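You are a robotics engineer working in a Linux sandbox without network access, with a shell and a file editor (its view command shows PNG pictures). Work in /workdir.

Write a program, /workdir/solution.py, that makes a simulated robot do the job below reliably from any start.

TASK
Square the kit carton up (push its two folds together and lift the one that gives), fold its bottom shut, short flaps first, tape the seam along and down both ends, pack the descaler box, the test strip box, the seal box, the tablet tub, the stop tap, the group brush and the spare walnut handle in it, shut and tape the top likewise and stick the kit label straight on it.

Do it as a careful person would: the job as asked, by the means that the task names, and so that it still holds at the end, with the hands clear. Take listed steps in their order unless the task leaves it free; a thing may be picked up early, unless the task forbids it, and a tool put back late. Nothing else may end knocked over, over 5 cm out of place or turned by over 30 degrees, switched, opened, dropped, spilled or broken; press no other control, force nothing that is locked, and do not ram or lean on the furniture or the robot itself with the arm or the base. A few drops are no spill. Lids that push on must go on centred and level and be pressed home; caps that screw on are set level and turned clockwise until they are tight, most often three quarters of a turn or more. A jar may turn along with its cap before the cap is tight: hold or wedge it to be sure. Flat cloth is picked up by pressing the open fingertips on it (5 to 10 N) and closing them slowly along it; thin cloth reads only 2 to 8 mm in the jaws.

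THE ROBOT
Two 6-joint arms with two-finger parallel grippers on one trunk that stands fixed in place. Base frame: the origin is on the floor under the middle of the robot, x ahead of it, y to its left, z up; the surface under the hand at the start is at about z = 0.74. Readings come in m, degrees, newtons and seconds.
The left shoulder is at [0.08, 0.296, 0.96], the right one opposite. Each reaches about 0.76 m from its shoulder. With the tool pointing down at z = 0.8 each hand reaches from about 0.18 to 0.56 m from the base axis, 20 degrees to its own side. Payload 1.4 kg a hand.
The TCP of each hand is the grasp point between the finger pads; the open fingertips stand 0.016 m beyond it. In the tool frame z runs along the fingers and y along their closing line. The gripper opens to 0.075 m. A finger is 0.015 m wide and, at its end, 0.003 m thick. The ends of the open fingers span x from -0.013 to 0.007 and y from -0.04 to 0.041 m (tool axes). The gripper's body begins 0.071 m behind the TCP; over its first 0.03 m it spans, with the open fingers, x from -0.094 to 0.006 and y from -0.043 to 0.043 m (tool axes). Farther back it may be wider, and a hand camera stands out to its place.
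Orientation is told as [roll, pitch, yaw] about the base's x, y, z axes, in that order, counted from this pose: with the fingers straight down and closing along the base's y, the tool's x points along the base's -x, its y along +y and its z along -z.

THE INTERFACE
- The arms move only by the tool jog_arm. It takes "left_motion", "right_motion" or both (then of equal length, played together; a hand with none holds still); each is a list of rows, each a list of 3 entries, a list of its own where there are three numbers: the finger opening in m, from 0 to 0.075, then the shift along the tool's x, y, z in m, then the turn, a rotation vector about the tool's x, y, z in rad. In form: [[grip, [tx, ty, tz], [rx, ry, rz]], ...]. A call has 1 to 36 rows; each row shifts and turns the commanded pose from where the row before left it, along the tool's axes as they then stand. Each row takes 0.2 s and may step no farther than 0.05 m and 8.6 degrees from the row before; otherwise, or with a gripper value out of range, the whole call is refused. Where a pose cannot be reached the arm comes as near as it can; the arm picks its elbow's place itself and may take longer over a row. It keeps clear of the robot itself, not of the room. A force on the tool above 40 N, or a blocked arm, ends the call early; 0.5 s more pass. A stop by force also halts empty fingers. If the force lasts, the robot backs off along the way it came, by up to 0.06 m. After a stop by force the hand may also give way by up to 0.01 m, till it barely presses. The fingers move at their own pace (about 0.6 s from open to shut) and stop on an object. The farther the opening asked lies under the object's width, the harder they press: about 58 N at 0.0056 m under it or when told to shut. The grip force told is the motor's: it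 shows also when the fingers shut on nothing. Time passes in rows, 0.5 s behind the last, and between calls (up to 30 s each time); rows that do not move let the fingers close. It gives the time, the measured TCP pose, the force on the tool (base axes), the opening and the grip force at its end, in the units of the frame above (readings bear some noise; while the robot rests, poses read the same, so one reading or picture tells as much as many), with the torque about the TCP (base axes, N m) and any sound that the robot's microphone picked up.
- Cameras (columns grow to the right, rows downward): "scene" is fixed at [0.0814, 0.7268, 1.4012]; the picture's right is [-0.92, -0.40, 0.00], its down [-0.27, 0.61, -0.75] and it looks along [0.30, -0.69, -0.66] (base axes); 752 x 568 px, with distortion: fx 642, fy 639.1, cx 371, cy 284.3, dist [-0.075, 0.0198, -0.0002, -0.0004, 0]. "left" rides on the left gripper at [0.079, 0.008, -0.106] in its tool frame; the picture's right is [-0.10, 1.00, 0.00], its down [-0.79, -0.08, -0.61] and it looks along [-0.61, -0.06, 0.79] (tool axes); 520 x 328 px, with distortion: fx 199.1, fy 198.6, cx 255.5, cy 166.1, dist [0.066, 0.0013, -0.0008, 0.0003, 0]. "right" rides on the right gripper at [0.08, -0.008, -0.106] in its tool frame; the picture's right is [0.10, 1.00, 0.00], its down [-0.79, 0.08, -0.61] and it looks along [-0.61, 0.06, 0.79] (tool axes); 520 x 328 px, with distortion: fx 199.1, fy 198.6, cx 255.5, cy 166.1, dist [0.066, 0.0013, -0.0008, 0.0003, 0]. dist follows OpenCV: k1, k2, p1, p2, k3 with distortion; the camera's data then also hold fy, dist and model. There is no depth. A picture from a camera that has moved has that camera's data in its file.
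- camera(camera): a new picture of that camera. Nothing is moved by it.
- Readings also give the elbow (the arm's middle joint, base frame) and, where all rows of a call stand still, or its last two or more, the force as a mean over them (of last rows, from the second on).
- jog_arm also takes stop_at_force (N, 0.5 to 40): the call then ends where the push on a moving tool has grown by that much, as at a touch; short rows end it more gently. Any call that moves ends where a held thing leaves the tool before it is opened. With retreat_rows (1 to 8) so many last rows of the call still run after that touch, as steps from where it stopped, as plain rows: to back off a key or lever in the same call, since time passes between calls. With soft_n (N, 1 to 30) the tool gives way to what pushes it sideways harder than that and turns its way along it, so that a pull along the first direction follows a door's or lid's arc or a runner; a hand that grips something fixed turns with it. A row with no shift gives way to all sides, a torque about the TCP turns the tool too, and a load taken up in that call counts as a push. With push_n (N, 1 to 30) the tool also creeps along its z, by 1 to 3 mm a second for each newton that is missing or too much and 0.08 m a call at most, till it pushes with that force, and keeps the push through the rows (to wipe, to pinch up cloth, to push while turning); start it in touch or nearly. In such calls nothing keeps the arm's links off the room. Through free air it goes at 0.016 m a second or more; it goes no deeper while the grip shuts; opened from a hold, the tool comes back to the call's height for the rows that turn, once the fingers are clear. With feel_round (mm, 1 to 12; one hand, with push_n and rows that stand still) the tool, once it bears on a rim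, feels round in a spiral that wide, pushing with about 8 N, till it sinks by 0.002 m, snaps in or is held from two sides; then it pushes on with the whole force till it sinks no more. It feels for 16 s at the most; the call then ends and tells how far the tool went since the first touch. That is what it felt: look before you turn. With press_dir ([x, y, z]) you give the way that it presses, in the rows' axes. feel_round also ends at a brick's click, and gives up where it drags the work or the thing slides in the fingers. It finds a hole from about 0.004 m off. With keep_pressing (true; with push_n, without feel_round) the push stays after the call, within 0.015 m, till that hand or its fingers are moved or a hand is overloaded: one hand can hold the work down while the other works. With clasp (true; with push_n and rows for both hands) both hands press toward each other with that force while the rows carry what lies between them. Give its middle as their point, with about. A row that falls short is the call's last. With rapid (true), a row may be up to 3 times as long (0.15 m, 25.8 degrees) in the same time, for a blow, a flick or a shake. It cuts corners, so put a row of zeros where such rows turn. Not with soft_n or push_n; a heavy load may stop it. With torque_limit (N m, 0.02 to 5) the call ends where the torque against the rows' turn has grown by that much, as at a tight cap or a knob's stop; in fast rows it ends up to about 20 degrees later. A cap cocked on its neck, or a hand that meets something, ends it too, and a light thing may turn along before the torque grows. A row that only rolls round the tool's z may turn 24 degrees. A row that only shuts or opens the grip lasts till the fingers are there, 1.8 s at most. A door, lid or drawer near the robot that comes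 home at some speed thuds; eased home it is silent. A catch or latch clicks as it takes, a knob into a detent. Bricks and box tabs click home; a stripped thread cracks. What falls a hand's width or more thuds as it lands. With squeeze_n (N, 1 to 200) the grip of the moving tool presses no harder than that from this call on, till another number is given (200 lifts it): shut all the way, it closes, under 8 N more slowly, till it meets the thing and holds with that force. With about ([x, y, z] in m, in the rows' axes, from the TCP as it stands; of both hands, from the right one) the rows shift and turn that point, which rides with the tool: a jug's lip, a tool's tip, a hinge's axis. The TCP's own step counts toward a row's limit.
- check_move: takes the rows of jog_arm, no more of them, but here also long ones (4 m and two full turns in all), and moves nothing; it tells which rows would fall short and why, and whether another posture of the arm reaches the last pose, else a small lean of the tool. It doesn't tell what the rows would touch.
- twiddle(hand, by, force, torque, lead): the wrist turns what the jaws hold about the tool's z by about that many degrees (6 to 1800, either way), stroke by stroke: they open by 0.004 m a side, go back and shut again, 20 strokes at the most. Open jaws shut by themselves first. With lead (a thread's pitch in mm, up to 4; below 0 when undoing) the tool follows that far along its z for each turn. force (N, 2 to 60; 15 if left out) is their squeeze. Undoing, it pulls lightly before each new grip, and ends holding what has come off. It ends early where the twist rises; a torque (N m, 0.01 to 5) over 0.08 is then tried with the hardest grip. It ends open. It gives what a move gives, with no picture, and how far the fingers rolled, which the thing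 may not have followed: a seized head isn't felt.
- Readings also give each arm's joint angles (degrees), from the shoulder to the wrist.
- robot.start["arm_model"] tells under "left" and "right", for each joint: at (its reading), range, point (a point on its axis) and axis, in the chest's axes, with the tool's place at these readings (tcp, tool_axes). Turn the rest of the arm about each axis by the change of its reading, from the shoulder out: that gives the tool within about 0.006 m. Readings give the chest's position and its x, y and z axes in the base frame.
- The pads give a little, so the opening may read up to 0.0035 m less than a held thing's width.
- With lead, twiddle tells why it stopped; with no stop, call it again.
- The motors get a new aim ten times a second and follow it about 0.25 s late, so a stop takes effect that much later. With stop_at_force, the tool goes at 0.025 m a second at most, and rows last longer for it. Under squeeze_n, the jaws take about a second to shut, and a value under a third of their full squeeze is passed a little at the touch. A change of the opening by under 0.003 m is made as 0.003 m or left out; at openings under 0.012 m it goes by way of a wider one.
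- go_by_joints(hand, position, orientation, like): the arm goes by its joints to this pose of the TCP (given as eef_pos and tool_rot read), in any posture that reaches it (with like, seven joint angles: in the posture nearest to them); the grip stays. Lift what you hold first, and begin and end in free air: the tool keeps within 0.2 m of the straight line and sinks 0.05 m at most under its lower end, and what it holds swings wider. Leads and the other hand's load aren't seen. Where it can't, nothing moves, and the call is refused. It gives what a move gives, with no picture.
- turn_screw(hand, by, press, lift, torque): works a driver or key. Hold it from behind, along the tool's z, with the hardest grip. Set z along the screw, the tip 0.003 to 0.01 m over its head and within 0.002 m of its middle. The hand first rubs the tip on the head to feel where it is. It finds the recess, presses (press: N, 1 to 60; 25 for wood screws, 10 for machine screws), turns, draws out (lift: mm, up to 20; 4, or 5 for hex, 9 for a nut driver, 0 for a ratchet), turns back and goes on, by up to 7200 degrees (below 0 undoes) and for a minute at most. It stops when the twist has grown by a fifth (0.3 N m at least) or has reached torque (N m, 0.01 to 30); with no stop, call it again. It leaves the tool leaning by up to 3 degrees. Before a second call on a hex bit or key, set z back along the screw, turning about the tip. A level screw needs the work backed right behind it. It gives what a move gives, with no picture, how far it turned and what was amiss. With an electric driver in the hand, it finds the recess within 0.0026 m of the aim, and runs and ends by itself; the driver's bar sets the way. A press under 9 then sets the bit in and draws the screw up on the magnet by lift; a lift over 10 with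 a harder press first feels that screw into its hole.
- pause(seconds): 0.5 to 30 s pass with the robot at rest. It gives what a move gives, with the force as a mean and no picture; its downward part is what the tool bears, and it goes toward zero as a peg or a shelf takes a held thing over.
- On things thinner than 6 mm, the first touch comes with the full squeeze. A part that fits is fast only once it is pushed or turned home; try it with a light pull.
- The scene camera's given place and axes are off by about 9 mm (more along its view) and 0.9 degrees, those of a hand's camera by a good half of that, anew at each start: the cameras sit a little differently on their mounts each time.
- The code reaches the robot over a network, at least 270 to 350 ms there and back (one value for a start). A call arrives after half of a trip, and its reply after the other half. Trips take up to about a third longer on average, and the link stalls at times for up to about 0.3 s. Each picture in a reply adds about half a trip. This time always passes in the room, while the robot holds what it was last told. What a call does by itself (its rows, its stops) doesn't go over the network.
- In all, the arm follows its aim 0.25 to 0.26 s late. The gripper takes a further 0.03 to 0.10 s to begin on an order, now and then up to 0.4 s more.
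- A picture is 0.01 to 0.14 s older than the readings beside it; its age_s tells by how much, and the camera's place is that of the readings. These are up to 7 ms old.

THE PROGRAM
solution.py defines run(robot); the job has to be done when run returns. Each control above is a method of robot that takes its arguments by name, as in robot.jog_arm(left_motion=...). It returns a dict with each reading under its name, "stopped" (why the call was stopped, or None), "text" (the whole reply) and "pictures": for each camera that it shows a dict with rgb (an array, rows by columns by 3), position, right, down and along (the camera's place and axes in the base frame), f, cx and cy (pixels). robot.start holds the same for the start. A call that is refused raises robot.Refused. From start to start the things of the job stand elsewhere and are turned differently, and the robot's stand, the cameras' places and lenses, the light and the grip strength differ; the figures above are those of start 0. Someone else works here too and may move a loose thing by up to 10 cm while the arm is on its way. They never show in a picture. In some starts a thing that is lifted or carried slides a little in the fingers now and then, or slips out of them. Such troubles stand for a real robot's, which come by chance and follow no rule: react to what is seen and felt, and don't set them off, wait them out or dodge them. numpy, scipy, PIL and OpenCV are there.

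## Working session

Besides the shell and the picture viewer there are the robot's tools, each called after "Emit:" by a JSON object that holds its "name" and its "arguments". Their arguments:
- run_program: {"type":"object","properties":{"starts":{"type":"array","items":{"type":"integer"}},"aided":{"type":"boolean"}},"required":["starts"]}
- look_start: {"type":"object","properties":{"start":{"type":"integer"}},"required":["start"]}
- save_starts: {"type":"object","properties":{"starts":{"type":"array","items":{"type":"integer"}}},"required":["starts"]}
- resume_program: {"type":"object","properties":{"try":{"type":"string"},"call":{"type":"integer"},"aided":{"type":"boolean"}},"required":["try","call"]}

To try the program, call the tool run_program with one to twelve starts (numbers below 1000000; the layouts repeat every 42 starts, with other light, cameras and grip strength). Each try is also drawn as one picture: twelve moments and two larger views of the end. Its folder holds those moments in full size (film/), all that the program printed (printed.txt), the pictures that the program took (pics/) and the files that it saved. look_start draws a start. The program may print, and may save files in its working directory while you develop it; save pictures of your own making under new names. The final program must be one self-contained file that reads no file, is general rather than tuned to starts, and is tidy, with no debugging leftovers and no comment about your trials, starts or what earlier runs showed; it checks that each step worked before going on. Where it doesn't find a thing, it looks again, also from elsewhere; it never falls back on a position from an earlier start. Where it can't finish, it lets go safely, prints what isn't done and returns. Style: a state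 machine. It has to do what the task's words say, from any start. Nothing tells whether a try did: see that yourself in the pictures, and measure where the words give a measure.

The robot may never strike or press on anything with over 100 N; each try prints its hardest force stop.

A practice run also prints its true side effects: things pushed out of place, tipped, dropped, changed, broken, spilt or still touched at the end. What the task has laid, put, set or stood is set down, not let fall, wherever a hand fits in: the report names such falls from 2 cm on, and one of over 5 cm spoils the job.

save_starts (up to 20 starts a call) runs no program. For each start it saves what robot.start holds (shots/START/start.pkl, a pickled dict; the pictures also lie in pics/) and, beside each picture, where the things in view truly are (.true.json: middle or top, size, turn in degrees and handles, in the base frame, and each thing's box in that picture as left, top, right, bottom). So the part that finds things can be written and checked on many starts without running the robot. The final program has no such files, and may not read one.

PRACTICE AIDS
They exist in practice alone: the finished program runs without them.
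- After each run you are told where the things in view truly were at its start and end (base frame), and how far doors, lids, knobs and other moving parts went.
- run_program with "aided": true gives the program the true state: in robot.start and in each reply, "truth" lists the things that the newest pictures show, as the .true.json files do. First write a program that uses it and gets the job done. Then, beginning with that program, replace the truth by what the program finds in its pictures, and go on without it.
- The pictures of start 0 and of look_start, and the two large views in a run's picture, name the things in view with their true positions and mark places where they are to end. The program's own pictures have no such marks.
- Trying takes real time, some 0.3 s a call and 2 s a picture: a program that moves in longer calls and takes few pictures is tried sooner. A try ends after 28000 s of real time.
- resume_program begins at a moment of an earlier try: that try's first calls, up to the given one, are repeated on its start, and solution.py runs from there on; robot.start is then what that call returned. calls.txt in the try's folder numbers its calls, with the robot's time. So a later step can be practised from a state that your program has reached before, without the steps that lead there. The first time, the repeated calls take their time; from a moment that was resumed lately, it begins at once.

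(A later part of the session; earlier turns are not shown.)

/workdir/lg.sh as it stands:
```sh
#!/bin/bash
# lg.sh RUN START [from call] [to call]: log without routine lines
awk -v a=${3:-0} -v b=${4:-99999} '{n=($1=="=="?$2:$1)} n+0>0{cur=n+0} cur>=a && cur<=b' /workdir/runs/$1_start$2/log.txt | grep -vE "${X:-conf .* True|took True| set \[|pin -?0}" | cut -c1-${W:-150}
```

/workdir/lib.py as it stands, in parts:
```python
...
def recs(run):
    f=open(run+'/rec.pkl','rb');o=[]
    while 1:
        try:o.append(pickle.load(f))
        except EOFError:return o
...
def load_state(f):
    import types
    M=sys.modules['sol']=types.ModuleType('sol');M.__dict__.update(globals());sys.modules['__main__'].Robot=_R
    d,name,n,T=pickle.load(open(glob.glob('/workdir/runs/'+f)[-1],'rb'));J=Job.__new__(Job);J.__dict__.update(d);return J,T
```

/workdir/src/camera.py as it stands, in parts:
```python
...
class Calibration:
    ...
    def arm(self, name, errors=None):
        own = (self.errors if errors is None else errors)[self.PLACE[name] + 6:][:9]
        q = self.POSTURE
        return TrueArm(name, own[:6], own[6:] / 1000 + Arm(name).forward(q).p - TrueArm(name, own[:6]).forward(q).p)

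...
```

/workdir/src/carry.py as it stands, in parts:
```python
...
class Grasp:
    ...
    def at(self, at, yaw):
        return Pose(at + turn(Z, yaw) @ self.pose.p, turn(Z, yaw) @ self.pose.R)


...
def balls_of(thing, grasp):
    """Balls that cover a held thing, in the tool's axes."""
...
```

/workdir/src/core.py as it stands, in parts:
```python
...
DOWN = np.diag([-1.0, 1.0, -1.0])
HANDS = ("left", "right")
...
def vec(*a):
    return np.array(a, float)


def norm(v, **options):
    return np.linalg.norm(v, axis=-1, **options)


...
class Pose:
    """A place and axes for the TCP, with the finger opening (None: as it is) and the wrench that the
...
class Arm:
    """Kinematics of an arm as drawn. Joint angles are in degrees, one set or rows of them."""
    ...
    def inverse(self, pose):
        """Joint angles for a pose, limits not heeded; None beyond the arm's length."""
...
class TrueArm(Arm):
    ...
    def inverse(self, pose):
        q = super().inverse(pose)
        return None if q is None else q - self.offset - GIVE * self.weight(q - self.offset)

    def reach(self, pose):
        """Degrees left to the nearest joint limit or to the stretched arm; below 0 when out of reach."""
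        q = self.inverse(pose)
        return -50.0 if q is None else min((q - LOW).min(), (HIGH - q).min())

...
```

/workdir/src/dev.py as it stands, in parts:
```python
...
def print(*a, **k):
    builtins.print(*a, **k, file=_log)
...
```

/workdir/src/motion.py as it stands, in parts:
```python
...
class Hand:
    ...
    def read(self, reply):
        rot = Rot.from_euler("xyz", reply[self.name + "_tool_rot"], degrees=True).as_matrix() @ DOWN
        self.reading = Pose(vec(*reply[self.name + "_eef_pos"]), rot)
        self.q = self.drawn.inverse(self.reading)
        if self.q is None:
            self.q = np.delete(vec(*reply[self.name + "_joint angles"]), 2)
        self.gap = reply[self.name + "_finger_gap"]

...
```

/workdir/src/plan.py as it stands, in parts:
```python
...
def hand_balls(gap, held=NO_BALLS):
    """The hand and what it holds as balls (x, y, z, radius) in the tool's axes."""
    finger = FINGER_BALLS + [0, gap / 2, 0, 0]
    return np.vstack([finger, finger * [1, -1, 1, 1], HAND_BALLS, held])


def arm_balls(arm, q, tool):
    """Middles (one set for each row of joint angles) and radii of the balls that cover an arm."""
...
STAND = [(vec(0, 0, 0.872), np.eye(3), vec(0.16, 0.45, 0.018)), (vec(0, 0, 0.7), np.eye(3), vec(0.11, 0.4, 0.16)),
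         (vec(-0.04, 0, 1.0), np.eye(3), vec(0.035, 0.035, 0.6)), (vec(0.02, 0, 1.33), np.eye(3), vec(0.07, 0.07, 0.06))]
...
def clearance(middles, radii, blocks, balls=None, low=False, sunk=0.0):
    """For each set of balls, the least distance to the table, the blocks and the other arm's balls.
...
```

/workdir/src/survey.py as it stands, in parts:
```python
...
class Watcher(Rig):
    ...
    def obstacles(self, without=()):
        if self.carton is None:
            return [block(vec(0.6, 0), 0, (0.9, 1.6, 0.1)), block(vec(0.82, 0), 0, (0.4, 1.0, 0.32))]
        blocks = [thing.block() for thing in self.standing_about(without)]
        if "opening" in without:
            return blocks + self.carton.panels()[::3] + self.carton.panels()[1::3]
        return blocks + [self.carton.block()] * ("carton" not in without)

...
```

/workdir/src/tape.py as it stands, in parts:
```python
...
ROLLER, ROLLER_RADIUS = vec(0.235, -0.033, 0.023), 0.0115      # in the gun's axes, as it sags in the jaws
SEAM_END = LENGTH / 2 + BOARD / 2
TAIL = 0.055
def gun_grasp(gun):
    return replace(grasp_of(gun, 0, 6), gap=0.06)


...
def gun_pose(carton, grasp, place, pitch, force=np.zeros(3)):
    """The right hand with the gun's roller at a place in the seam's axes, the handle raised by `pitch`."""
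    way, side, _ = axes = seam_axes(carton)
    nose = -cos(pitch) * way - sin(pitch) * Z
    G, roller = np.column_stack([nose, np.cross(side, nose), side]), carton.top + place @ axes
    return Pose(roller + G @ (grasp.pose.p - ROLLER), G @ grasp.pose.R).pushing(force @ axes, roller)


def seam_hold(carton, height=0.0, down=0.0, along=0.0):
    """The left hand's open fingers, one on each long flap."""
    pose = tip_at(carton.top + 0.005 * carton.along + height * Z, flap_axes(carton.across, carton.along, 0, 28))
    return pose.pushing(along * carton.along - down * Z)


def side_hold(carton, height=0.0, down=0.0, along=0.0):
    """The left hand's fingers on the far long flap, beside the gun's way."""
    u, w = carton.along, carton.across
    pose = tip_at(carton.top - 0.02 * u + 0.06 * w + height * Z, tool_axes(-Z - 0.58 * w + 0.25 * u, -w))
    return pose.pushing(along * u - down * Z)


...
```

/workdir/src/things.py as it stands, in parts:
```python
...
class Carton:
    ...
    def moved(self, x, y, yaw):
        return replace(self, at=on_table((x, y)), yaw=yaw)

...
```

```bash
cd /workdir && for r in 083_start0 083_start1 083_start9 085_start5 085_start7 085_start10 085_start45 085_start44 085_start4 085_start8 085_start11; do echo "[$r]"; grep -B1 -E "^== .* take_gun" runs/$r/log.txt | grep SEE | cut -c1-75 | awk 'NR==1{print} {l=$0} /bt=/{if(!d){print;d=1}}'; grep -c "meet the other" runs/$r/log.txt; done; cat tmp/ts.py; cat src/plan.py
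```

```text
[083_start0]
568 SEE q0.95 n3 469 -22 y-31 s90 f47/47 err [-2  5  1] max 7 y-30 t90 th=9
0
[083_start1]
513 SEE q0.94 n3 464 15 y-27 s90 f47/47 err [-1  1  1] max 4 y-26 t90 th=89
0
[083_start9]
423 SEE q0.94 n3 471 -31 y-31 s90 f47/47 err [-1  0  1] max 3 y-30 t90 th=8
0
[085_start5]
443 SEE q0.89 n3 424 -21 y-35 s90 f64/2 err [-2  1  1] max 4 y-36 t90 th=88
39
[085_start7]
414 SEE q0.91 n3 445 -2 y-35 s90 f53/52 err [-1  1  1] max 3 y-35 t90 th=89
78
[085_start10]
509 SEE q0.92 n3 440 -23 y-34 s90 f50/52 err [0 0 1] max 1 y-34 t90 th=90 b
57
[085_start45]
519 SEE q0.95 n3 432 -14 y-35 s90 f51/51 err [0 2 1] max 4 y-36 t90 th=88 b
99
[085_start44]
411 SEE q0.92 n3 439 -19 y-33 s90 f45/52 err [-1  2  1] max 3 y-33 t90 th=8
2
[085_start4]
413 SEE q0.93 n3 438 -3 y-33 s90 f48/51 err [1 1 1] max 2 y-33 t90 th=89 bb
2
[085_start8]
583 SEE q0.91 n3 444 4 y-34 s90 f43/53 err [-1  0  1] max 3 y-33 t90 th=88 
30
[085_start11]
522 SEE q0.92 n3 443 7 y-32 s90 f48/50 err [-2  4  1] max 6 y-31 t90 th=88 
4
exec(open('/workdir/lib.py').read())
J,T=load_state(sys.argv[1]);J.robot=None;J.gun.hold=tools()[0].hold
wall, grasp = SEAM_END + ROLLER_RADIUS, gun_grasp(J.gun)
places = ((-wall - 0.04, -0.055, 106), (-wall, 0.012, 104), (wall - 0.02, 0.012, 34), (wall, -TAIL, 32), (wall + 0.02, -TAIL, 62),(wall+.04,.04,50))
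J.right.held=balls_of(J.gun,grasp)
print('R: start edge mid down cut away | L: hover hold side pinch push')
for x,y,yaw in eval(sys.argv[2]):
    c=replace(J.carton.moved(x,y,yaw),skew=90.)
    P=[gun_pose(c,grasp,vec(a,0,u),p) for a,u,p in places]
    R=[J.ease({J.right:[p]},['carton']) for p in P]
    L=[J.ease({J.left:[p]},['carton']) for p in (seam_hold(c,0.085),seam_hold(c),side_hold(c),long_pinch(c,1,29,-0.02),long_push(J.left,c,20)+0.02*(Z+c.across))]
    q=[J.right.arm.inverse(p) for p in P[:2]]
    print(x,y,yaw,(np.array(R)*1000).round().astype(int),(np.array(L)*1000).round().astype(int),[None if a is None else int(a[2]) for a in q])
# ---------------------------------------------------------------- ways through free air

FINGER_BALLS = np.array([[-0.003, 0.002, 0.009, 0.008], [-0.008, 0.005, -0.008, 0.013], [-0.018, 0.007, -0.03, 0.02],
                         [-0.02, 0.004, -0.055, 0.024], [-0.055, 0.004, -0.058, 0.024]])
HAND_BALLS = np.array([[-0.044 + x, y, -0.087, 0.03] for x in (-0.027, 0.027) for y in (-0.02, 0.02)]
                      + [[-0.044, 0, -0.125, 0.038], [0.085, 0, -0.112, 0.024], [0.045, 0, -0.122, 0.014],
                         [0.012, 0, -0.132, 0.016]])
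LINK_RADII = vec(0.045, 0.045, 0.045, 0.055, 0.055, 0.05, 0.045, 0.045, 0.042, 0.042)
NO_BALLS = np.zeros((0, 4))
JOINT_LEVERS = np.radians(vec(0.4, 0.4, 0.35, 0.25, 0.2, 0.12))


def hand_balls(gap, held=NO_BALLS):
    """The hand and what it holds as balls (x, y, z, radius) in the tool's axes."""
    finger = FINGER_BALLS + [0, gap / 2, 0, 0]
    return np.vstack([finger, finger * [1, -1, 1, 1], HAND_BALLS, held])


def arm_balls(arm, q, tool):
    """Middles (one set for each row of joint angles) and radii of the balls that cover an arm."""
    p, R, points, axes = arm.chain(np.atleast_2d(q))
    shoulder, elbow, knuckle, wrist = points[:, 1:5].transpose(1, 0, 2)
    links = [shoulder + k * (elbow - shoulder) for k in (0.3, 0.53, 0.77, 1)]
    links += [elbow + k * (knuckle - elbow) for k in (0.25, 0.5, 0.75, 1)]
    links += [wrist, wrist + 0.05 * arm.side * axes[:, 4]]
    middles = np.concatenate([np.stack(links, 1), p[:, None] + tool[:, :3] @ R.transpose(0, 2, 1)], 1)
    return middles, np.r_[LINK_RADII, tool[:, 3]]


def block(middle, yaw, size):
    """An upright obstacle that stands on the table, as its foot's middle, its axes and half its extent."""
    return on_table(middle), turn(Z, yaw), vec(size[0] / 2, size[1] / 2, size[2])


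def grown(obstacle, by):
    return obstacle[0], obstacle[1], obstacle[2] + by


STAND = [(vec(0, 0, 0.872), np.eye(3), vec(0.16, 0.45, 0.018)), (vec(0, 0, 0.7), np.eye(3), vec(0.11, 0.4, 0.16)),
         (vec(-0.04, 0, 1.0), np.eye(3), vec(0.035, 0.035, 0.6)), (vec(0.02, 0, 1.33), np.eye(3), vec(0.07, 0.07, 0.06))]


def distance_to(points, obstacle):
    middle, axes, half = obstacle
    d = np.abs((points - middle) @ axes) - half
    return norm(np.maximum(d, 0)) + np.minimum(d.max(-1), 0)


def blocked(eye, rays, obstacle):
    """Which of these rays from a point meet the obstacle."""
    middle, axes, half = obstacle
    ends = (np.array([-half, half]) - (eye - middle) @ axes).reshape((2,) + (1,) * (rays.ndim - 1) + (3,)) / (rays @ axes + 1e-9)
    return np.maximum(ends.min(0).max(-1), 0) < ends.max(0).min(-1)


def clearance(middles, radii, blocks, balls=None, low=False, sunk=0.0):
    """For each set of balls, the least distance to the table, the blocks and the other arm's balls.
    With `low`, the fingers' ends may touch the table, which counts as `sunk` lower."""
    least = middles[..., 2] - TABLE + sunk + 0.04 * low * (radii < 0.015)
    for obstacle in blocks:
        least = np.minimum(least, distance_to(middles, obstacle))
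    if balls is not None:
        others, sizes = balls
        squares = ((middles ** 2).sum(-1)[..., None] + (others ** 2).sum(-1)[..., None, :]
                   - 2 * middles @ others.swapaxes(-1, -2))
        least = np.minimum(least, (np.sqrt(np.maximum(squares, 0)) - sizes).min(-1))
    return (least - radii).min(-1)


def joint_distance(qa, qb):
    return norm((qb - qa) * JOINT_LEVERS)


def find_way(qa, qb, room, margin=0.025):
    """Corners of a way in joint space on which room(q) keeps the margin (less near ends that do not have it)."""
    ends = room(np.array([qa, qb]))

    def shortfall(corners):
        q = np.vstack([np.linspace(a, b, int(joint_distance(a, b) / 0.015) + 2) for a, b in zip(corners, corners[1:])])
        asked = np.minimum(margin, np.minimum(ends[0] - 0.003 + 0.1 * joint_distance(q, qa),
                                              ends[1] - 0.003 + 0.1 * joint_distance(q, qb)))
        return np.maximum(asked - room(q), 0).sum()

    def cost(via):
        corners = [qa, *via, qb]
        return 200 * shortfall(corners) + sum(joint_distance(a, b) for a, b in zip(corners, corners[1:]))

    if shortfall([qa, qb]) == 0:
        return [qa, qb]
    chance = np.random.default_rng(0)
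    allowed = lambda q: np.clip(q, LOW + 4, HIGH - 4)
    best = None
    for count, spread in ((1, 20), (2, 20), (2, 35), (3, 30), (3, 45), (4, 45)):
        straight = np.linspace(qa, qb, count + 2)[1:-1]
        via = min((allowed(straight + chance.normal(0, spread, 6) + chance.normal(0, spread / 2, (count, 6)))
                   for _ in range(50)), key=cost)
        least = cost(via)
        for size in np.geomspace(15, 3, 130):
            other = allowed(via + chance.normal(0, size, via.shape) * (chance.random(via.shape) < 0.4))
            price = cost(other)
            if price < least:
                least, via = price, other
        if best is None or least < best[0]:
            best = least, [qa, *via, qb]
        if shortfall(best[1]) < 0.003:
            break
    return best[1] if shortfall(best[1]) < 0.04 else None
```

```bash
cd /workdir && for r in 083_start0 083_start1 083_start9 085_start5 085_start7 085_start10 085_start45 085_start44; do echo "[$r]"; grep -E " SEE .* bt=4[0-9] " runs/$r/log.txt | cut -c1-75 | head -1; done;  python3 tmp/ts.py '085_start7/state_977*' '[(0.425,0.01,-41),(0.425,0.01,-35),(0.45,0,-35),(0.45,-0.02,-30),(0.47,-0.02,-30),(0.45,0.02,-30),(0.43,0.04,-35),(0.48,-0.04,-48)]'; python3 - <<'E'
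exec(open('/workdir/lib.py').read())
for s in (5,7,10,45,44):
    J,T=load_state(f'085_start{s}/state_*_press_long_flaps.pkl')
    print(s,J.label.at,J.label.yaw,J.leaflet.at,J.leaflet.yaw,J.edges,J.gun.at)
E
```

```text
[083_start0]
994 SEE q0.91 n3 473 0 y-34 s90 f47/47 err [-1  4  1] max 5 y-35 t90 th=90 
[083_start1]
930 SEE q0.90 n3 470 -1 y-35 s90 f47/47 err [-1  0  1] max 4 y-35 t90 th=89
[083_start9]
857 SEE q0.90 n3 471 -45 y-37 s90 f47/47 err [-1 -2  1] max 4 y-37 t90 th=8
[085_start5]
840 SEE q0.93 n3 426 -24 y-47 s90 f53/51 err [-1 -1  1] max 3 y-47 t90 th=8
[085_start7]
1004 SEE q0.88 n3 479 -42 y-48 s90 f56/51 err [-2  2  1] max 5 y-48 t90 th=
[085_start10]
922 SEE q0.91 n3 430 -22 y-47 s90 f50/50 err [-1  1  1] max 3 y-46 t90 th=9
[085_start45]
940 SEE q0.88 n3 482 -39 y-47 s90 f53/52 err [0 1 1] max 3 y-47 t90 th=88 b
[085_start44]
891 SEE q0.92 n3 501 -43 y-44 s90 f63/51 err [-1  1  1] max 5 y-43 t90 th=8
R: start edge mid down cut away | L: hover hold side pinch push
0.425 0.01 -41 [16 40 37 -4 29 33] [40 40 40 40 40] [95, 100]
0.425 0.01 -35 [23 40 35 -8 29 31] [40 40 40 40 40] [84, 91]
0.45 0 -35 [16 40 40 -1 29 40] [40 40 40 40 40] [74, 82]
0.45 -0.02 -30 [14 40 40 -1 29 40] [40 40 40 40 40] [62, 73]
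0.47 -0.02 -30 [12 40 40 -1 29 40] [40 40 40 40 40] [50, 64]
0.45 0.02 -30 [23 40 40 -1 29 40] [40 40 40 40 40] [62, 72]
0.43 0.04 -35 [23 40 35 -3 29 32] [40 40 40 40 40] [82, 88]
0.48 -0.04 -48 [-5 40 40 23 29 40] [  40   40 -125   31   40] [88, 93]
5 [ 0.6   -0.295  0.74 ] -90.0 [0.752 0.146 0.74 ] -91.78571428571429 (array([ 0.23 , -0.755]), array([0.91 , 0.535])) [ 0.36 -0.62  0.74]
7 [ 0.638 -0.274  0.74 ] -74.08333333333333 [0.802 0.081 0.74 ] -90.0 (array([ 0.18, -0.75]), array([0.86, 0.54])) [ 0.38 -0.64  0.74]
10 [ 0.591 -0.298  0.74 ] -88.95833333333333 [0.773 0.003 0.74 ] -89.70238095238095 (array([ 0.18, -0.8 ]), array([0.86, 0.49])) [ 0.38 -0.62  0.74]
45 [ 0.563 -0.341  0.74 ] -115.95833333333334 [0.776 0.074 0.74 ] -97.21428571428571 (array([ 0.18, -0.85]), array([0.86, 0.44])) [ 0.34 -0.6   0.74]
44 [ 0.656 -0.271  0.74 ] -69.91666666666666 [0.837 0.104 0.74 ] -87.61904761904762 (array([ 0.23, -0.75]), array([0.91, 0.54])) [ 0.38 -0.62  0.74]
```

```bash
cd /workdir && cat > tmp/guard.py <<'E'
exec(open('/workdir/lib.py').read())
A={h:Arm(h) for h in HANDS}
def qof(r,h):
    rot=Rot.from_euler("xyz",r[h+"_tool_rot"],degrees=True).as_matrix()@DOWN
    q=A[h].inverse(Pose(vec(*r[h+"_eef_pos"]),rot))
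    return q if q is not None else np.delete(vec(*r[h+"_joint angles"]),2)
def dist(r):
    B={h:arm_balls(A[h],qof(r,h),hand_balls(r[h+'_finger_gap'])) for h in HANDS}
    (a,ra),(b,rb)=B['left'],B['right'];D=norm(a[0][:,None]-b[0][None])-ra[:,None]-rb[None]
    i,j=np.unravel_index(D.argmin(),D.shape);return D.min(),i,j
for s in sys.argv[1:]:
    R=recs('/workdir/runs/'+s);C=open('/workdir/runs/'+s+'/log.txt').read().split('\n')
    st=[int(l.split()[1]) for l in C if l.startswith('==') and l.endswith('tape_seam')]
    for n0 in st[:1]+st[1:]:
        n1=[int(l.split()[1]) for l in C if l.startswith('==') and int(l.split()[1])>n0][0]
        k=[i for i,l in enumerate(C) if l.startswith(f'== {n0} ') and l.endswith('tape_seam')][0]
        k1=[i for i,l in enumerate(C) if i>k and l.startswith('==')][0]
        g=sum('meet the other' in l for l in C[k:k1])
        d=[(dist(r),r['n']) for r in R if n0<r['n']<=n1];m=min(d)
        print(s,n0,'guards',g,'min %.0f'%(m[0][0]*1000),m[0][1:],m[1]-n0,' '.join('%.0f'%(x[0][0]*1000) for x in d[::4]))
E
python3 tmp/guard.py 085_start5 085_start7 085_start10 085_start45 085_start44 085_start4 085_start8 085_start11 083_start0 083_start1 083_start9 2>&1 | sed 's/np.int64//g' | cut -c1-170
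```

```text
085_start5 453 guards 0 min 19 ((25), (10)) 37 521 179 140 145 153 151 104 92 120 19 70 67 67 66 64 63 62
085_start5 850 guards 19 min 8 ((1), (14)) 61 524 172 134 134 141 142 87 99 70 40 36 27 19 18 18 8 8 23
085_start5 974 guards 18 min 22 ((1), (14)) 69 523 171 145 148 150 114 87 106 25 52 41 31 25 22 22 22 22 22
085_start7 426 guards 0 min 29 ((25), (10)) 34 522 173 146 147 148 142 105 157 35 74 73 69 59 62 55 76
085_start7 522 guards 0 min 30 ((25), (10)) 35 521 183 158 160 162 137 109 193 58 51 71 67 59 63 55 76
085_start7 616 guards 0 min 28 ((25), (10)) 37 522 198 163 160 160 156 114 96 130 28 76 73 68 62 65 57 77
085_start7 1033 guards 20 min 23 ((25), (10)) 35 530 175 145 145 147 131 104 194 59 35 43 43 43 43 43 37
085_start7 1148 guards 20 min 24 ((25), (10)) 37 529 185 158 153 149 150 114 92 118 24 40 39 40 39 39 39
085_start7 1266 guards 20 min 23 ((25), (10)) 38 529 184 159 152 149 149 126 101 157 34 49 42 42 42 42 42
085_start7 1382 guards 18 min 24 ((25), (10)) 36 528 183 158 149 147 147 103 108 87 28 41 40 39 39 38 47
085_start10 519 guards 0 min 55 ((2), (10)) 66 522 158 131 139 139 115 82 95 91 71 69 65 59 58 57 61 68
085_start10 934 guards 26 min 20 ((2), (10)) 71 524 159 131 139 140 112 81 117 59 44 31 25 25 25 25 25 24 24
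085_start10 1042 guards 31 min 18 ((2), (10)) 73 523 170 143 147 149 124 97 183 69 49 38 35 35 35 35 35 34 34 18
085_start45 530 guards 0 min 18 ((25), (10)) 34 521 169 147 151 158 154 106 149 28 70 70 72 68 69 63 77
085_start45 950 guards 33 min 16 ((25), (10)) 34 528 163 136 140 148 123 92 150 27 43 34 34 34 34 33 33 33 33
085_start45 1059 guards 24 min 13 ((25), (10)) 34 528 173 150 150 154 125 103 159 30 46 40 40 40 40 40 40
085_start45 1175 guards 21 min 14 ((25), (10)) 37 527 176 151 143 149 150 97 106 85 14 37 37 37 37 37 18
085_start45 1284 guards 21 min 12 ((25), (10)) 36 526 175 153 146 151 149 96 109 86 19 39 39 40 40 39 21
085_start44 423 guards 0 min 51 ((25), (10)) 37 523 181 141 144 150 147 112 95 144 51 84 77 73 67 69 68 77 72
085_start44 901 guards 0 min 571 ((0), (0)) 1 571
085_start4 426 guards 0 min 36 ((25), (10)) 36 519 163 138 143 145 125 84 104 92 44 78 79 71 67 64 68 80
085_start4 525 guards 1 min 14 ((9), (11)) 19 519 178 124 59 26
085_start8 596 guards 0 min 46 ((25), (10)) 37 520 165 141 144 147 144 88 83 127 46 72 63 59 52 53 55 70
085_start8 699 guards 0 min 44 ((25), (10)) 34 520 171 149 148 149 146 98 151 45 74 62 60 53 57 56 68 55
085_start8 798 guards 0 min 44 ((25), (10)) 33 520 176 148 151 151 118 91 120 44 72 64 58 53 57 57 69
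085_start8 895 guards 0 min 42 ((25), (10)) 37 520 186 153 149 149 148 102 86 125 42 69 61 58 52 53 56 67
085_start8 996 guards 0 min 45 ((25), (10)) 34 521 174 150 153 155 120 100 158 48 75 63 59 52 58 56 67 58
085_start8 1095 guards 0 min 41 ((25), (10)) 33 521 175 153 163 165 127 101 131 41 69 69
085_start11 532 guards 0 min 49 ((2), (10)) 64 515 153 122 124 127 105 69 84 79 75 67 64 57 55 52 61 58
085_start11 630 guards 0 min 49 ((2), (10)) 66 516 158 133 131 132 131 76 88 80 78 67 66 58 60 53 52 63
085_start11 728 guards 0 min 52 ((2), (10)) 68 516 168 134 132 132 132 99 81 135 57 79 67 64 59 59 54 63 63
085_start11 828 guards 0 min 56 ((25), (10)) 34 516 156 125 150 158 156 102 150 56 85 84
083_start0 603 guards 0 min 42 ((25), (10)) 33 363 170 144 150 151 126 113 141 42 79 68 64 81 69 68 69
083_start0 1011 guards 0 min 43 ((25), (10)) 34 387 174 147 154 156 123 114 143 44 74 70 66 64 53 59 64
083_start0 1109 guards 0 min 40 ((3), (10)) 65 388 182 156 155 158 126 128 193 63 75 65 60 52 50 45 66 40
083_start1 527 guards 0 min 55 ((25), (10)) 37 393 170 146 140 140 141 117 103 133 55 79 69 67 70 62 67 61
083_start1 947 guards 0 min 52 ((0), (14)) 55 382 185 146 144 146 112 115 100 81 74 65 62 55 55 55 71
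083_start9 437 guards 0 min 18 ((25), (10)) 38 351 167 149 160 162 150 143 117 131 21 79 69 71 69 78 79 77 79
083_start9 874 guards 0 min 15 ((25), (10)) 35 347 180 153 156 158 130 132 185 42 50 73 76 71 73 64 76 78
```

```bash
cd /workdir && cat > tmp/guard2.py <<'E'
exec(open('/workdir/tmp/guard.py').read().split('for s in sys.argv')[0])
G=[list(range(0,4)),list(range(4,8)),[8,9],list(range(10,20)),list(range(20,25))];N=['up','fore','wr','fing','body']
def dists(r):
    B={h:arm_balls(A[h],qof(r,h),hand_balls(r[h+'_finger_gap'])) for h in HANDS}
    (a,ra),(b,rb)=B['left'],B['right'];D=norm(a[0][:,None]-b[0][None])-ra[:,None]-rb[None]
    return np.array([[D[np.ix_(g,h)].min() for h in G] for g in G])
free=[];hit=[]
for run in sorted(glob.glob('/workdir/runs/08[35]_start*')):
    calls=open(run+'/calls.txt').read() if 0 else None
    R=recs(run);C=open(run+'/log.txt').read().split('\n')
    # states with guard events
    st=[(i,int(l.split()[1]),l.split()[-1]) for i,l in enumerate(C) if l.startswith('==')]
    for (i,n0,name),(j,n1,_) in zip(st,st[1:]):
        g=sum('meet the other' in l for l in C[i:j])
        rr=[r for r in R if n0<r['n']<=n1]
        if not rr: continue
        D=np.array([dists(r) for r in rr]).min(0)
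        if g:
            k=np.argsort(D.ravel())[:3];print(run[-11:],n0,name,g,[f'{N[x//5]}-{N[x%5]} {D.ravel()[x]*1000:.0f}' for x in k])
        else: free.append(D)
print((np.array(free).min(0)*1000).round().astype(int));print((np.percentile(free,3,0)*1000).round().astype(int))
E
python3 tmp/guard2.py
```

```text
/083_start3 1134 tape_seam 34 ['up-fing 5', 'up-body 18', 'fore-fing 76']
085_start10 934 tape_seam 26 ['up-fing 20', 'up-body 37', 'fore-fing 49']
085_start10 1042 tape_seam 31 ['up-fing 18', 'up-body 40', 'fore-fing 43']
085_start11 980 turn_over 2 ['wr-body 15', 'wr-fing 23', 'wr-wr 41']
085_start11 1047 turn_over 2 ['wr-wr 16', 'wr-fing 19', 'wr-body 27']
/085_start4 525 tape_seam 1 ['wr-fing 14', 'wr-body 36', 'fore-fing 47']
/085_start4 544 recover 1 ['wr-fing 11', 'wr-body 35', 'fore-fing 45']
085_start44 512 turn_over 2 ['wr-fore 17', 'body-wr 28', 'wr-wr 32']
085_start45 950 tape_seam 33 ['up-fing 30', 'fore-fing 35', 'up-body 37']
085_start45 1059 tape_seam 24 ['up-body 27', 'fore-fing 32', 'up-fing 36']
085_start45 1175 tape_seam 21 ['up-body 18', 'up-fing 19', 'fore-fing 22']
085_start45 1284 tape_seam 21 ['up-body 21', 'up-fing 21', 'fore-fing 25']
/085_start5 538 turn_over 2 ['wr-fore 13', 'wr-wr 31', 'body-wr 32']
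/085_start5 850 tape_seam 19 ['up-fing 8', 'up-body 12', 'fore-fing 41']
/085_start5 974 tape_seam 18 ['up-fing 22', 'up-body 34', 'fore-fing 52']
/085_start7 1033 tape_seam 20 ['up-fing 27', 'up-body 28', 'fore-fing 33']
/085_start7 1148 tape_seam 20 ['up-fing 27', 'fore-fing 30', 'up-body 35']
/085_start7 1266 tape_seam 20 ['up-body 42', 'up-fing 42', 'fore-fing 45']
/085_start7 1382 tape_seam 18 ['fore-fing 29', 'up-fing 30', 'up-body 40']
/085_start8 1198 recover 1 ['wr-wr 11', 'wr-fore 21', 'wr-body 32']
/085_start8 1211 turn_over 5 ['body-fore -3', 'body-wr 1', 'wr-fore 3']
/085_start8 1239 turn_over 3 ['fing-fore 9', 'body-fore 11', 'fing-wr 25']
/085_start8 1256 turn_over 5 ['body-fore 2', 'body-wr 2', 'wr-fore 4']
/085_start8 1284 turn_over 3 ['body-fore 11', 'fing-wr 23', 'body-wr 25']
/085_start8 1300 turn_over 5 ['body-fore 0', 'body-wr 2', 'wr-fore 4']
/085_start8 1328 turn_over 3 ['body-fore 11', 'body-wr 16', 'fing-wr 19']
/085_start8 1344 turn_over 5 ['body-fore -2', 'body-wr -2', 'body-fing 1']
[[254  28  31  23  18]
 [163  39  34  31  40]
 [117  18  13  39  33]
 [111   4  19  26  32]
 [114  13  15  35  29]]
[[314 172 141  56  76]
 [187 107 107  71 113]
 [161  70  63  82  71]
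 [160 105  98  44  66]
 [156  87  81  72  73]]
```

```bash
cd /workdir
cat > tmp/ts2.py <<'E'
exec(open('/workdir/lib.py').read())
J,T=load_state(sys.argv[1]);J.robot=None
wall, grasp = SEAM_END + ROLLER_RADIUS, gun_grasp(J.gun)
J.right.held=balls_of(J.gun,grasp)
S=[(-wall-.04,-TAIL,106),(-wall,-TAIL,106),(-wall,.012,104),(-wall+.04,.012,94),(-.04,.012,75),(0.03,.012,53),(.09,.012,34),(wall,.012,32),(wall,-TAIL,32),(wall+.01,-TAIL,56),(wall+.04,-TAIL,62)]
def parts_(c):
    P=[gun_pose(c,grasp,vec(a,0,u),p) for a,u,p in S];L=[seam_hold(c)]*4+[side_hold(c)]*7
    rj=[J.right.arm.reach(p) for p in P];lj=min(J.left.arm.reach(p) for p in (seam_hold(c,.085),seam_hold(c),side_hold(c),side_hold(c,.03)))
    if min(rj)<-20 or lj<-20: return None
    qr=np.array([J.right.arm.inverse(p) for p in P]);ql=np.array([J.left.arm.inverse(p) for p in L])
    br=arm_balls(J.right.arm,qr,hand_balls(0.022));bl=arm_balls(J.left.arm,ql,hand_balls(0.03))
    D=norm(bl[0][:,:10,None]-br[0][:,None,:25])-bl[1][:10,None]-br[1][None,:25]
    bh=arm_balls(J.right.arm,qr,hand_balls(0.022,J.right.held))
    st=clearance(*bh,STAND,None,low=True,sunk=1).min();ob=clearance(*bh,J.obstacles(['carton',J.gun]),None,low=True,sunk=0)
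    return min(rj),int(np.argmin(rj)),lj,D.min()*1000,st*1000,ob.min()*1000,int(ob.argmin())
for yaw in eval(sys.argv[2]):
  print('yaw',yaw)
  for y in (0.04,0.01,-0.02,-0.05):
    s=f'{y:5}'
    for x in (0.41,0.43,0.45,0.47):
        r=parts_(replace(J.carton.moved(x,y,yaw),skew=90.))
        s+=' |'+(' '*30 if r is None else ' r%3.0f@%-2d l%3.0f aa%3.0f s%3.0f o%3.0f@%d'%r)
    print(s)
E
python3 tmp/ts2.py '085_start7/state_977*' '(-42,-36,-30,-24)'; python3 tmp/ts2.py '085_start7/state_386*' '(-42,-36,-30,-24)'
```

```text
yaw -42
 0.04 | r 30@8  l 25 aa-10 s-18 o 23@1 | r 30@8  l 21 aa-14 s -1 o 23@1 | r 30@8  l 16 aa-14 s -1 o 23@1 | r 30@8  l  9 aa-13 s  5 o 23@1
 0.01 | r 26@8  l 26 aa 13 s-18 o 17@0 | r 26@8  l 22 aa 10 s -1 o 13@0 | r 26@8  l 17 aa 11 s -1 o 10@0 | r 26@8  l 10 aa  4 s  5 o  7@0
-0.02 | r 21@8  l 28 aa 37 s-18 o  3@0 | r 21@8  l 23 aa 35 s -1 o  2@0 | r 21@8  l 18 aa 31 s -1 o  2@0 | r 21@8  l 10 aa 23 s  5 o -1@0
-0.05 | r 17@8  l 29 aa 62 s-18 o -5@0 | r 17@8  l 24 aa 58 s -1 o -5@0 | r 17@8  l 17 aa 50 s -1 o -5@0 | r 17@8  l  3 aa 38 s  5 o -5@0
yaw -36
 0.04 | r 24@8  l 32 aa 26 s-23 o 23@1 | r 24@8  l 29 aa 21 s -3 o 23@1 | r 24@8  l 25 aa 18 s -1 o 23@1 | r 24@8  l 20 aa 19 s -0 o 23@1
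 0.01 | r 20@8  l 34 aa 49 s-23 o 23@1 | r 20@8  l 30 aa 45 s -3 o 23@1 | r 19@8  l 26 aa 43 s -1 o 21@0 | r 20@8  l 21 aa 43 s -0 o 17@0
-0.02 | r 15@8  l 36 aa 63 s-23 o  9@0 | r 15@8  l 32 aa 63 s -3 o  6@0 | r 15@8  l 28 aa 64 s -1 o  4@0 | r 15@8  l 22 aa 62 s -0 o  3@0
-0.05 | r 11@8  l 37 aa 63 s-23 o -0@0 | r 11@8  l 33 aa 63 s -3 o -3@0 | r 11@8  l 28 aa 63 s -1 o -5@0 | r 11@8  l 23 aa 64 s -0 o -5@0
yaw -30
 0.04 | r 18@8  l 39 aa 57 s-25 o 23@1 | r 18@8  l 36 aa 56 s -5 o 23@1 | r 18@8  l 33 aa 53 s -1 o 23@1 | r 18@8  l 29 aa 52 s -1 o 13@0
 0.01 | r 14@8  l 41 aa 63 s-25 o 23@1 | r 14@8  l 38 aa 63 s -5 o 23@1 | r 14@8  l 35 aa 63 s -1 o 23@1 | r 14@8  l 31 aa 63 s -1 o 14@0
-0.02 | r 10@8  l 43 aa 63 s-25 o 22@0 | r  9@8  l 40 aa 63 s -5 o 18@0 | r  9@8  l 36 aa 63 s -1 o 14@0 | r  9@8  l 32 aa 63 s -1 o 12@0
-0.05 | r  5@8  l 40 aa 64 s-25 o  4@0 | r  5@8  l 40 aa 63 s -5 o  3@0 | r  5@8  l 36 aa 63 s -1 o  2@0 | r  5@8  l 28 aa 63 s -1 o -0@0
yaw -24
 0.04 | r 12@8  l 46 aa 63 s-24 o 23@1 | r 12@8  l 43 aa 63 s -4 o 23@1 | r 12@8  l 40 aa 63 s -1 o 19@0 |                              
 0.01 | r  8@8  l 42 aa 64 s-24 o 23@1 | r  8@8  l 43 aa 63 s -4 o 23@1 | r  8@8  l 42 aa 63 s -1 o 19@0 |                              
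-0.02 | r  3@8  l 37 aa 64 s-24 o 23@1 | r  3@8  l 38 aa 64 s -4 o 23@1 | r  3@8  l 39 aa 64 s -1 o 20@0 |                              
-0.05 | r -1@8  l 32 aa 64 s-24 o 16@0 | r -2@8  l 33 aa 64 s -4 o 12@0 | r -2@8  l 34 aa 64 s -1 o  9@0 |                              
yaw -42
 0.04 | r 41@7  l  8 aa-14 s  9 o102@0 | r 43@0  l  3 aa-13 s 21 o100@0 | r 43@0  l -5 aa-19 s 33 o 98@0 |                              
 0.01 | r 39@0  l  9 aa  8 s 14 o 91@0 | r 39@0  l  4 aa  4 s 25 o 90@0 | r 39@0  l -4 aa -5 s 36 o 89@0 |                              
-0.02 | r 35@0  l 10 aa 28 s 14 o 77@0 | r 35@0  l  5 aa 20 s 28 o 72@0 | r 36@0  l -6 aa 10 s 41 o 68@0 |                              
-0.05 | r 32@0  l 11 aa 45 s 14 o 55@0 | r 32@0  l  4 aa 35 s 30 o 51@0 |                               |                              
yaw -36
 0.04 | r 38@0  l 15 aa 13 s  7 o107@1 | r 38@0  l 11 aa 14 s 22 o100@0 | r 38@0  l  7 aa 12 s 33 o 82@0 | r 32@0  l  0 aa  5 s 43 o 64@0
 0.01 | r 35@0  l 17 aa 35 s  7 o 97@0 | r 34@0  l 13 aa 35 s 22 o 95@0 | r 34@0  l  8 aa 30 s 36 o 86@0 | r 33@0  l  1 aa 21 s 49 o 68@0
-0.02 | r 31@0  l 19 aa 57 s  7 o 85@0 | r 31@0  l 15 aa 53 s 23 o 81@0 | r 31@0  l  9 aa 46 s 39 o 76@0 | r 31@0  l  1 aa 35 s 54 o 72@0
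-0.05 | r 28@0  l 20 aa 63 s  8 o 62@0 | r 28@0  l 13 aa 63 s 27 o 59@0 |                               |                              
yaw -30
 0.04 | r 33@0  l 22 aa 40 s  3 o103@0 | r 33@0  l 19 aa 40 s 19 o 85@0 | r 25@0  l 16 aa 41 s 34 o 67@0 | r  6@0  l 11 aa 39 s 47 o 49@0
 0.01 | r 30@0  l 24 aa 63 s  4 o103@0 | r 30@0  l 21 aa 62 s 19 o 85@0 | r 26@0  l 18 aa 62 s 35 o 67@0 | r  8@0  l 13 aa 57 s 50 o 49@0
-0.02 | r 27@0  l 24 aa 63 s  4 o 93@0 | r 27@0  l 22 aa 63 s 24 o 90@0 | r 26@0  l 17 aa 63 s 40 o 73@0 | r  8@0  l  0 aa 63 s 54 o 56@0
-0.05 | r 24@0  l 20 aa 64 s  4 o 72@0 | r 24@0  l 11 aa 63 s 24 o 67@0 |                               |                              
yaw -24
 0.04 | r 29@0  l 28 aa 63 s  3 o 91@0 | r 16@0  l 26 aa 63 s 19 o 72@0 |                               |                              
 0.01 | r 26@0  l 27 aa 64 s  3 o 91@0 | r 18@0  l 25 aa 63 s 23 o 72@0 |                               |                              
-0.02 | r 23@0  l 23 aa 64 s  3 o 91@0 | r 19@0  l 21 aa 64 s 23 o 73@0 |                               |                              
-0.05 | r 18@8  l 18 aa 64 s  9 o 83@0 | r 17@0  l  9 aa 64 s 27 o 78@0 |                               |                              
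```

```bash
cd /workdir && cat > tmp/pl.py <<'E'
exec(open('/workdir/lib.py').read())
for run in sorted(glob.glob('/workdir/runs/085_start*')):
    C=open(run+'/log.txt').read().split('\n')
    for i,l in enumerate(C):
        if l.startswith('==') and l.endswith('press_long_flaps'):
            n=int(l.split()[1]);J,T=load_state(run.split('/')[-1]+f'/state_{n}_press_long_flaps.pkl');c=J.carton
            S=[x for x in C[i:i+12] if ' SEE ' in x][:2]
            print(run[-7:],n,'top' if c.shut else 'bot','goal %.0f %.0f y%.0f'%(*c.at[:2]*1000,c.yaw),' | '.join(' '.join(x.split()[4:9]) for x in S))
E
python3 tmp/pl.py; W=170 ./lg.sh 085 45 376 500 | grep -v '^!!'; W=170 ./lg.sh 085 8 453 560 | grep -v '^!!'
```

```text
start10 481 bot goal 440 -20 y-38 440 -19 y-40 s90 f24/14 | 440 -23 y-34 s90 f50/52
start10 895 top goal 430 -20 y-46 430 -22 y-48 s90 f24/15 | 430 -22 y-47 s90 f50/50
start11 493 bot goal 440 0 y-34 439 5 y-36 s90 f24/20 | 443 7 y-32 s90 f48/50
_start4 386 bot goal 440 0 y-38 437 1 y-38 s90 f25/16 | 438 -3 y-33 s90 f48/51
start44 384 bot goal 440 -20 y-38 442 -18 y-38 s90 f24/16 | 439 -19 y-33 s90 f45/52
start44 865 top goal 500 -40 y-42 500 -43 y-44 s90 f24/25 | 501 -43 y-44 s90 f63/51
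start45 492 bot goal 430 -20 y-42 425 -13 y-44 s90 f22/20 | 432 -14 y-35 s90 f51/51
start45 913 top goal 480 -40 y-46 481 -38 y-47 s90 f26/21 | 482 -39 y-47 s90 f53/52
_start5 416 bot goal 430 -20 y-42 427 -17 y-42 s90 f26/15 | 424 -21 y-35 s90 f64/2
_start5 813 top goal 430 -20 y-46 425 -22 y-47 s90 f25/26 | 426 -24 y-47 s90 f53/51
_start7 386 bot goal 440 0 y-38 443 -2 y-40 s90 f21/25 | 445 -2 y-35 s90 f53/52
_start7 977 top goal 480 -40 y-46 479 -42 y-48 s90 f26/21 | 479 -42 y-48 s90 f56/51
_start8 556 bot goal 440 0 y-38 439 4 y-41 s90 f22/29 | 444 4 y-34 s90 f43/53
376 682s crease_short  y-59 t90 th=89 lb=90 rb=86 
== 376 682s bend_long_flaps
382 SEE q0.94 n3 343 11 y-60 s90 f1/-1 err [-1  3  1] max 4 y-59 t90 th=89 lb=90 rb=86 
393 712s bend_long  y-46 t90 th=89 bb=24 lb=89 rb=86 
399 SEE q0.93 n3 360 18 y-46 s90 f5/14 err [-1  1  1] max 3 y-46 t90 th=89 bb=24 lb=89 rb=86 
== 399 720s crease_short_flaps
405 SEE q0.94 n3 360 18 y-46 s90 f5/14 err [-1  1  1] max 4 y-46 t90 th=89 bb=24 lb=89 rb=86 
417 749s crease_short  y-45 t90 th=90 bb=24 lb=91 rb=88 
== 417 749s bend_long_flaps
423 SEE q0.94 n3 359 14 y-44 s90 f5/14 err [-1  2  1] max 4 y-45 t90 th=90 bb=24 lb=91 rb=88 
433 777s bend_long  y-46 t90 th=88 bb=26 lb=91 rb=88 
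439 SEE q0.93 n3 358 18 y-46 s90 f6/14 err [-2  1  1] max 3 y-46 t90 th=88 bb=26 lb=91 rb=88 
== 439 784s crease_short_flaps
445 SEE q0.94 n3 359 19 y-45 s90 f5/16 err [-1  1  1] max 3 y-46 t90 th=88 bb=26 lb=91 rb=88 
457 815s crease_short  y-43 t90 th=88 bb=21 lb=92 rb=90 
== 457 815s bend_long_flaps
463 SEE q0.94 n3 353 29 y-45 s90 f2/13 err [-1  4  1] max 6 y-43 t90 th=88 bb=21 lb=92 rb=90 
473 842s bend_long  y-46 t90 th=88 bb=27 lb=92 rb=90 
479 SEE q0.94 n3 360 21 y-45 s90 f5/16 err [-1  1  1] max 4 y-46 t90 th=88 bb=27 lb=92 rb=90 
492 877s bend_long  y-43 t90 th=91 bb=27 fb=20 lb=92 rb=90 
== 492 877s press_long_flaps
498 SEE q0.93 n3 425 -13 y-44 s90 f22/20 err [-1  3  1] max 4 y-43 t90 th=91 bb=27 fb=20 lb=92 rb=90 
453 835s crease_short  y-56 t90 th=88 lb=88 rb=87 
== 453 835s bend_long_flaps
459 SEE q0.90 n3 368 23 y-57 s90 f2/0 err [-2 -1  1] max 5 y-56 t90 th=88 lb=88 rb=87 
470 866s bend_long  y-42 t90 th=88 bb=24 lb=87 rb=88 
476 SEE q0.91 n3 369 22 y-44 s90 f1/9 err [0 0 1] max 3 y-42 t90 th=88 bb=24 lb=87 rb=88 
== 476 874s crease_short_flaps
482 SEE q0.91 n3 368 22 y-44 s90 f5/19 err [-1  0  1] max 2 y-42 t90 th=88 bb=24 lb=87 rb=88 
494 905s crease_short  y-42 t90 th=88 bb=24 lb=99 rb=100 
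== 494 905s bend_long_flaps
500 SEE q0.90 n3 368 19 y-44 s90 f2/8 err [0 1 1] max 4 y-42 t90 th=88 bb=24 lb=99 rb=100 
512 937s bend_long  y-38 t90 th=88 bb=27 lb=91 rb=90 
518 SEE q0.91 n3 372 25 y-40 s90 f4/11 err [ 0 -1  1] max 3 y-38 t90 th=88 bb=27 lb=91 rb=90 
== 518 944s crease_short_flaps
524 SEE q0.92 n3 371 25 y-39 s90 f6/24 err [-1 -1  1] max 3 y-38 t90 th=88 bb=27 lb=91 
538 978s crease_short  y-37 t90 th=88 bb=26 lb=92 rb=91 
== 538 978s bend_long_flaps
544 SEE q0.91 n3 376 27 y-39 s90 f6/18 err [-1 -2  1] max 3 y-37 t90 th=88 bb=26 lb=92 rb=91 
556 1011s bend_long  y-40 t90 th=92 bb=27 fb=20 lb=92 rb=90 
== 556 1011s press_long_flaps
```

```bash
cd /workdir && sed -n 1,140p src/things.py
```

```text
# ---------------------------------------------------------------- finding things in pictures

# Tones of the materials as log red/green, log blue/green and log green, less those of the table.
TONES = {"table": [(0, 0, 0), (-0.02, -0.01, -0.6), (0.1, 0.03, 0.1)],
         "green": [(-0.3, -0.26, -0.3), (-0.5, -0.36, -0.9), (-0.15, -0.17, -0.2)],
         "blue": [(-0.1, 0.62, -0.5), (-0.12, 0.48, -0.9)],
         "yellow": [(0.5, -0.95, 0), (0.5, -0.85, -0.7)],
         "orange": [(0.95, -0.53, -0.4), (0.97, -0.55, -1.1)],
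         "cardboard": [(0.56, -0.22, -0.3), (0.54, -0.25, -1.1)],
         "brass": [(0.48, -0.52, -0.5), (0.25, -0.55, -0.7)],
         "tape": [(0.73, -0.5, -0.45)],
         "red": [(1.3, 0.02, -0.8)],
         "walnut": [(0.88, -0.16, -1.0)],
         "black": [(0.3, 0.1, -1.2), (0.25, 0.05, -2.0)],
         "white": [(0.35, 0.12, 0.35), (0.34, 0.05, 0.05)],
         "grey": [(0.33, 0.05, -0.45)]}
MATERIALS = list(TONES) + ["hidden"]
TONE_WEIGHTS = np.float32([1, 1, 0.3])


def tones(picture):
    logs = np.log(cv2.GaussianBlur(picture.rgb.astype(np.float32), (0, 0), 0.7) + 8)
    return np.dstack([logs[..., 0] - logs[..., 1], logs[..., 2] - logs[..., 1], logs[..., 1]])


def grid(xs, ys, height=0.0):
    return np.stack(np.broadcast_arrays(xs[:, None], ys[None], TABLE + height), -1)


def table_tone(pictures):
    """The table's tone in the pictures of one camera."""
    points = grid(np.arange(0.3, 0.62, 0.01), np.arange(-0.5, 0.5, 0.01))
    seen = np.vstack([picture.sample(tones(picture), points)[picture.sample(1 - picture.hidden, points) > 0]
                      for picture in pictures])
    green = seen[(seen[:, 0] - 0.5 * seen[:, 1] < -0.05) & (seen[:, 1] < 0.1) & (seen[:, 2] > 3.8)]
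    return np.median(green, 0) if len(green) > 50 else vec(-0.34, -0.15, 5.05)


def classify(picture, table):
    """Gives each pixel the number of its material."""
    picture.hide_stand()
    own = (tones(picture) - np.float32(table)) * TONE_WEIGHTS
    known = np.float32(sum(TONES.values(), [])) * TONE_WEIGHTS
    numbers = np.repeat(np.arange(len(TONES)), [len(some) for some in TONES.values()])
    picture.labels = np.uint8(numbers[(own @ known.T - (known ** 2).sum(1) / 2).argmax(-1)])
    picture.labels[picture.hidden > 0] = MATERIALS.index("hidden")


def showing(picture, *materials):
    return np.isin(picture.labels, [MATERIALS.index(name) for name in materials])


def evidence(picture, materials, others=-0.3):
    """How much each pixel speaks for a thing of these materials. Print on it and its blurred rim count as its own,
    and so does what shows through the carton's opening."""
    own = cv2.morphologyEx(np.uint8(showing(picture, *materials)), cv2.MORPH_CLOSE, np.ones((5, 5), np.uint8))
    if "cardboard" in materials:
        _, patches, sizes, _ = cv2.connectedComponentsWithStats(1 - (own | picture.hidden))
        own |= (patches > 0) & (sizes[patches, cv2.CC_STAT_AREA] < 0.02 * own.size) & ~showing(picture, "table", "white")
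    rim = (cv2.dilate(own, np.ones((3, 3), np.uint8)) > 0) & (others > -0.5)
    worth = np.select([picture.hidden > 0, own > 0, showing(picture, "table"), rim], [0, 1, -1, 1], others)
    return cv2.GaussianBlur(np.float32(worth), (0, 0), 1.0)


def slab(x0, x1, half, z0, z1):
    return np.array([[x, y, z] for x in (x0, x1) for y in (-half, half) for z in (z0, z1)])


def disc(x, y, radius, z0, z1):
    return np.array([vec(x, y, z) + radius * heading(a) for a in range(0, 360, 20) for z in (z0, z1)])


class Window:
    """The part of a picture round some convex parts, enlarged, with what each pixel is worth."""

    def __init__(self, picture, parts, worth):
        self.picture = picture
        pixels, depths = picture.project(np.vstack(parts))
        margin = 0.03 * picture.focus[0] / max(depths.min(), 0.05)
        self.corner = np.maximum(pixels.min(0) - margin, 0)
        extent = np.maximum(np.minimum(pixels.max(0) + margin, picture.rgb.shape[1::-1]) - self.corner, 1)
        self.zoom = np.clip(300 / extent.max(), 1, 4)
        cut = lambda image: cv2.warpAffine(image, self.zoom * np.c_[np.eye(2), -self.corner], (extent * self.zoom).astype(int))
        self.shown = cut(np.float32(picture.hidden == 0)) * (depths.min() > 0.03)
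        self.seen = float(np.vdot(self.cover(parts), self.shown))
        whole = cv2.contourArea(cv2.convexHull(np.float32(pixels))) * self.zoom ** 2
        self.share = min(1.0, self.seen / max(min(whole, sum(map(cv2.contourArea, self.outlines(parts))) / 256), 1))
        self.worth = cut(worth(picture)) if self.seen > 100 else None

    def outlines(self, parts):
        return [cv2.convexHull(np.clip((self.picture.project(part)[0] - self.corner) * self.zoom * 16, -1e5, 1e5).astype(np.int32))
                for part in parts]

    def cover(self, parts):
        mask = np.zeros(self.shown.shape, np.float32)
        for outline in self.outlines(parts):
            cv2.fillConvexPoly(mask, outline, 1, cv2.LINE_8, 4)
        return mask


@dataclass
class Fit:
    """Fitted values, how many pixels speak for them, their share of the outline, and how many whole views there are."""
    values: np.ndarray
    support: float = 0.0
    agreement: float = 0.0
    views: float = 0.0


def fit_outline(parts_of, values, steps, pictures, materials, others=-0.3):
    """Changes the values, in ever smaller steps, till the outline of parts_of(values) lies on the materials."""
    values, steps = vec(*values), vec(*steps)
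    windows = [Window(picture, parts_of(values), lambda picture: evidence(picture, materials, others)) for picture in pictures]
    windows = sorted((window for window in windows if window.worth is not None),
                     key=lambda window: -window.seen * window.share / window.zoom ** 2)[:6]
    if not windows:
        return Fit(values)

    def score(values):
        parts = parts_of(values)
        return sum(float(np.vdot(window.cover(parts), window.worth)) / window.zoom ** 2 for window in windows)

    best = score(values)
    for size in (1, 0.5, 0.25, 0.12):
        for _ in range(8):
            before = best
            for step in np.diag(steps * size)[steps > 0]:
                for sign in (1, -1):
                    other = score(values + sign * step)
                    if other > best:
                        best, values = other, values + sign * step
                        break
            if best == before:
                break
    seen = [float(np.vdot(window.cover(parts_of(values)), window.shown)) for window in windows]
    area = sum(max(now, window.seen) / window.zoom ** 2 for now, window in zip(seen, windows))
    return Fit(values, best, best / area, sum(window.share for window in windows))


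@dataclass(eq=False)
```

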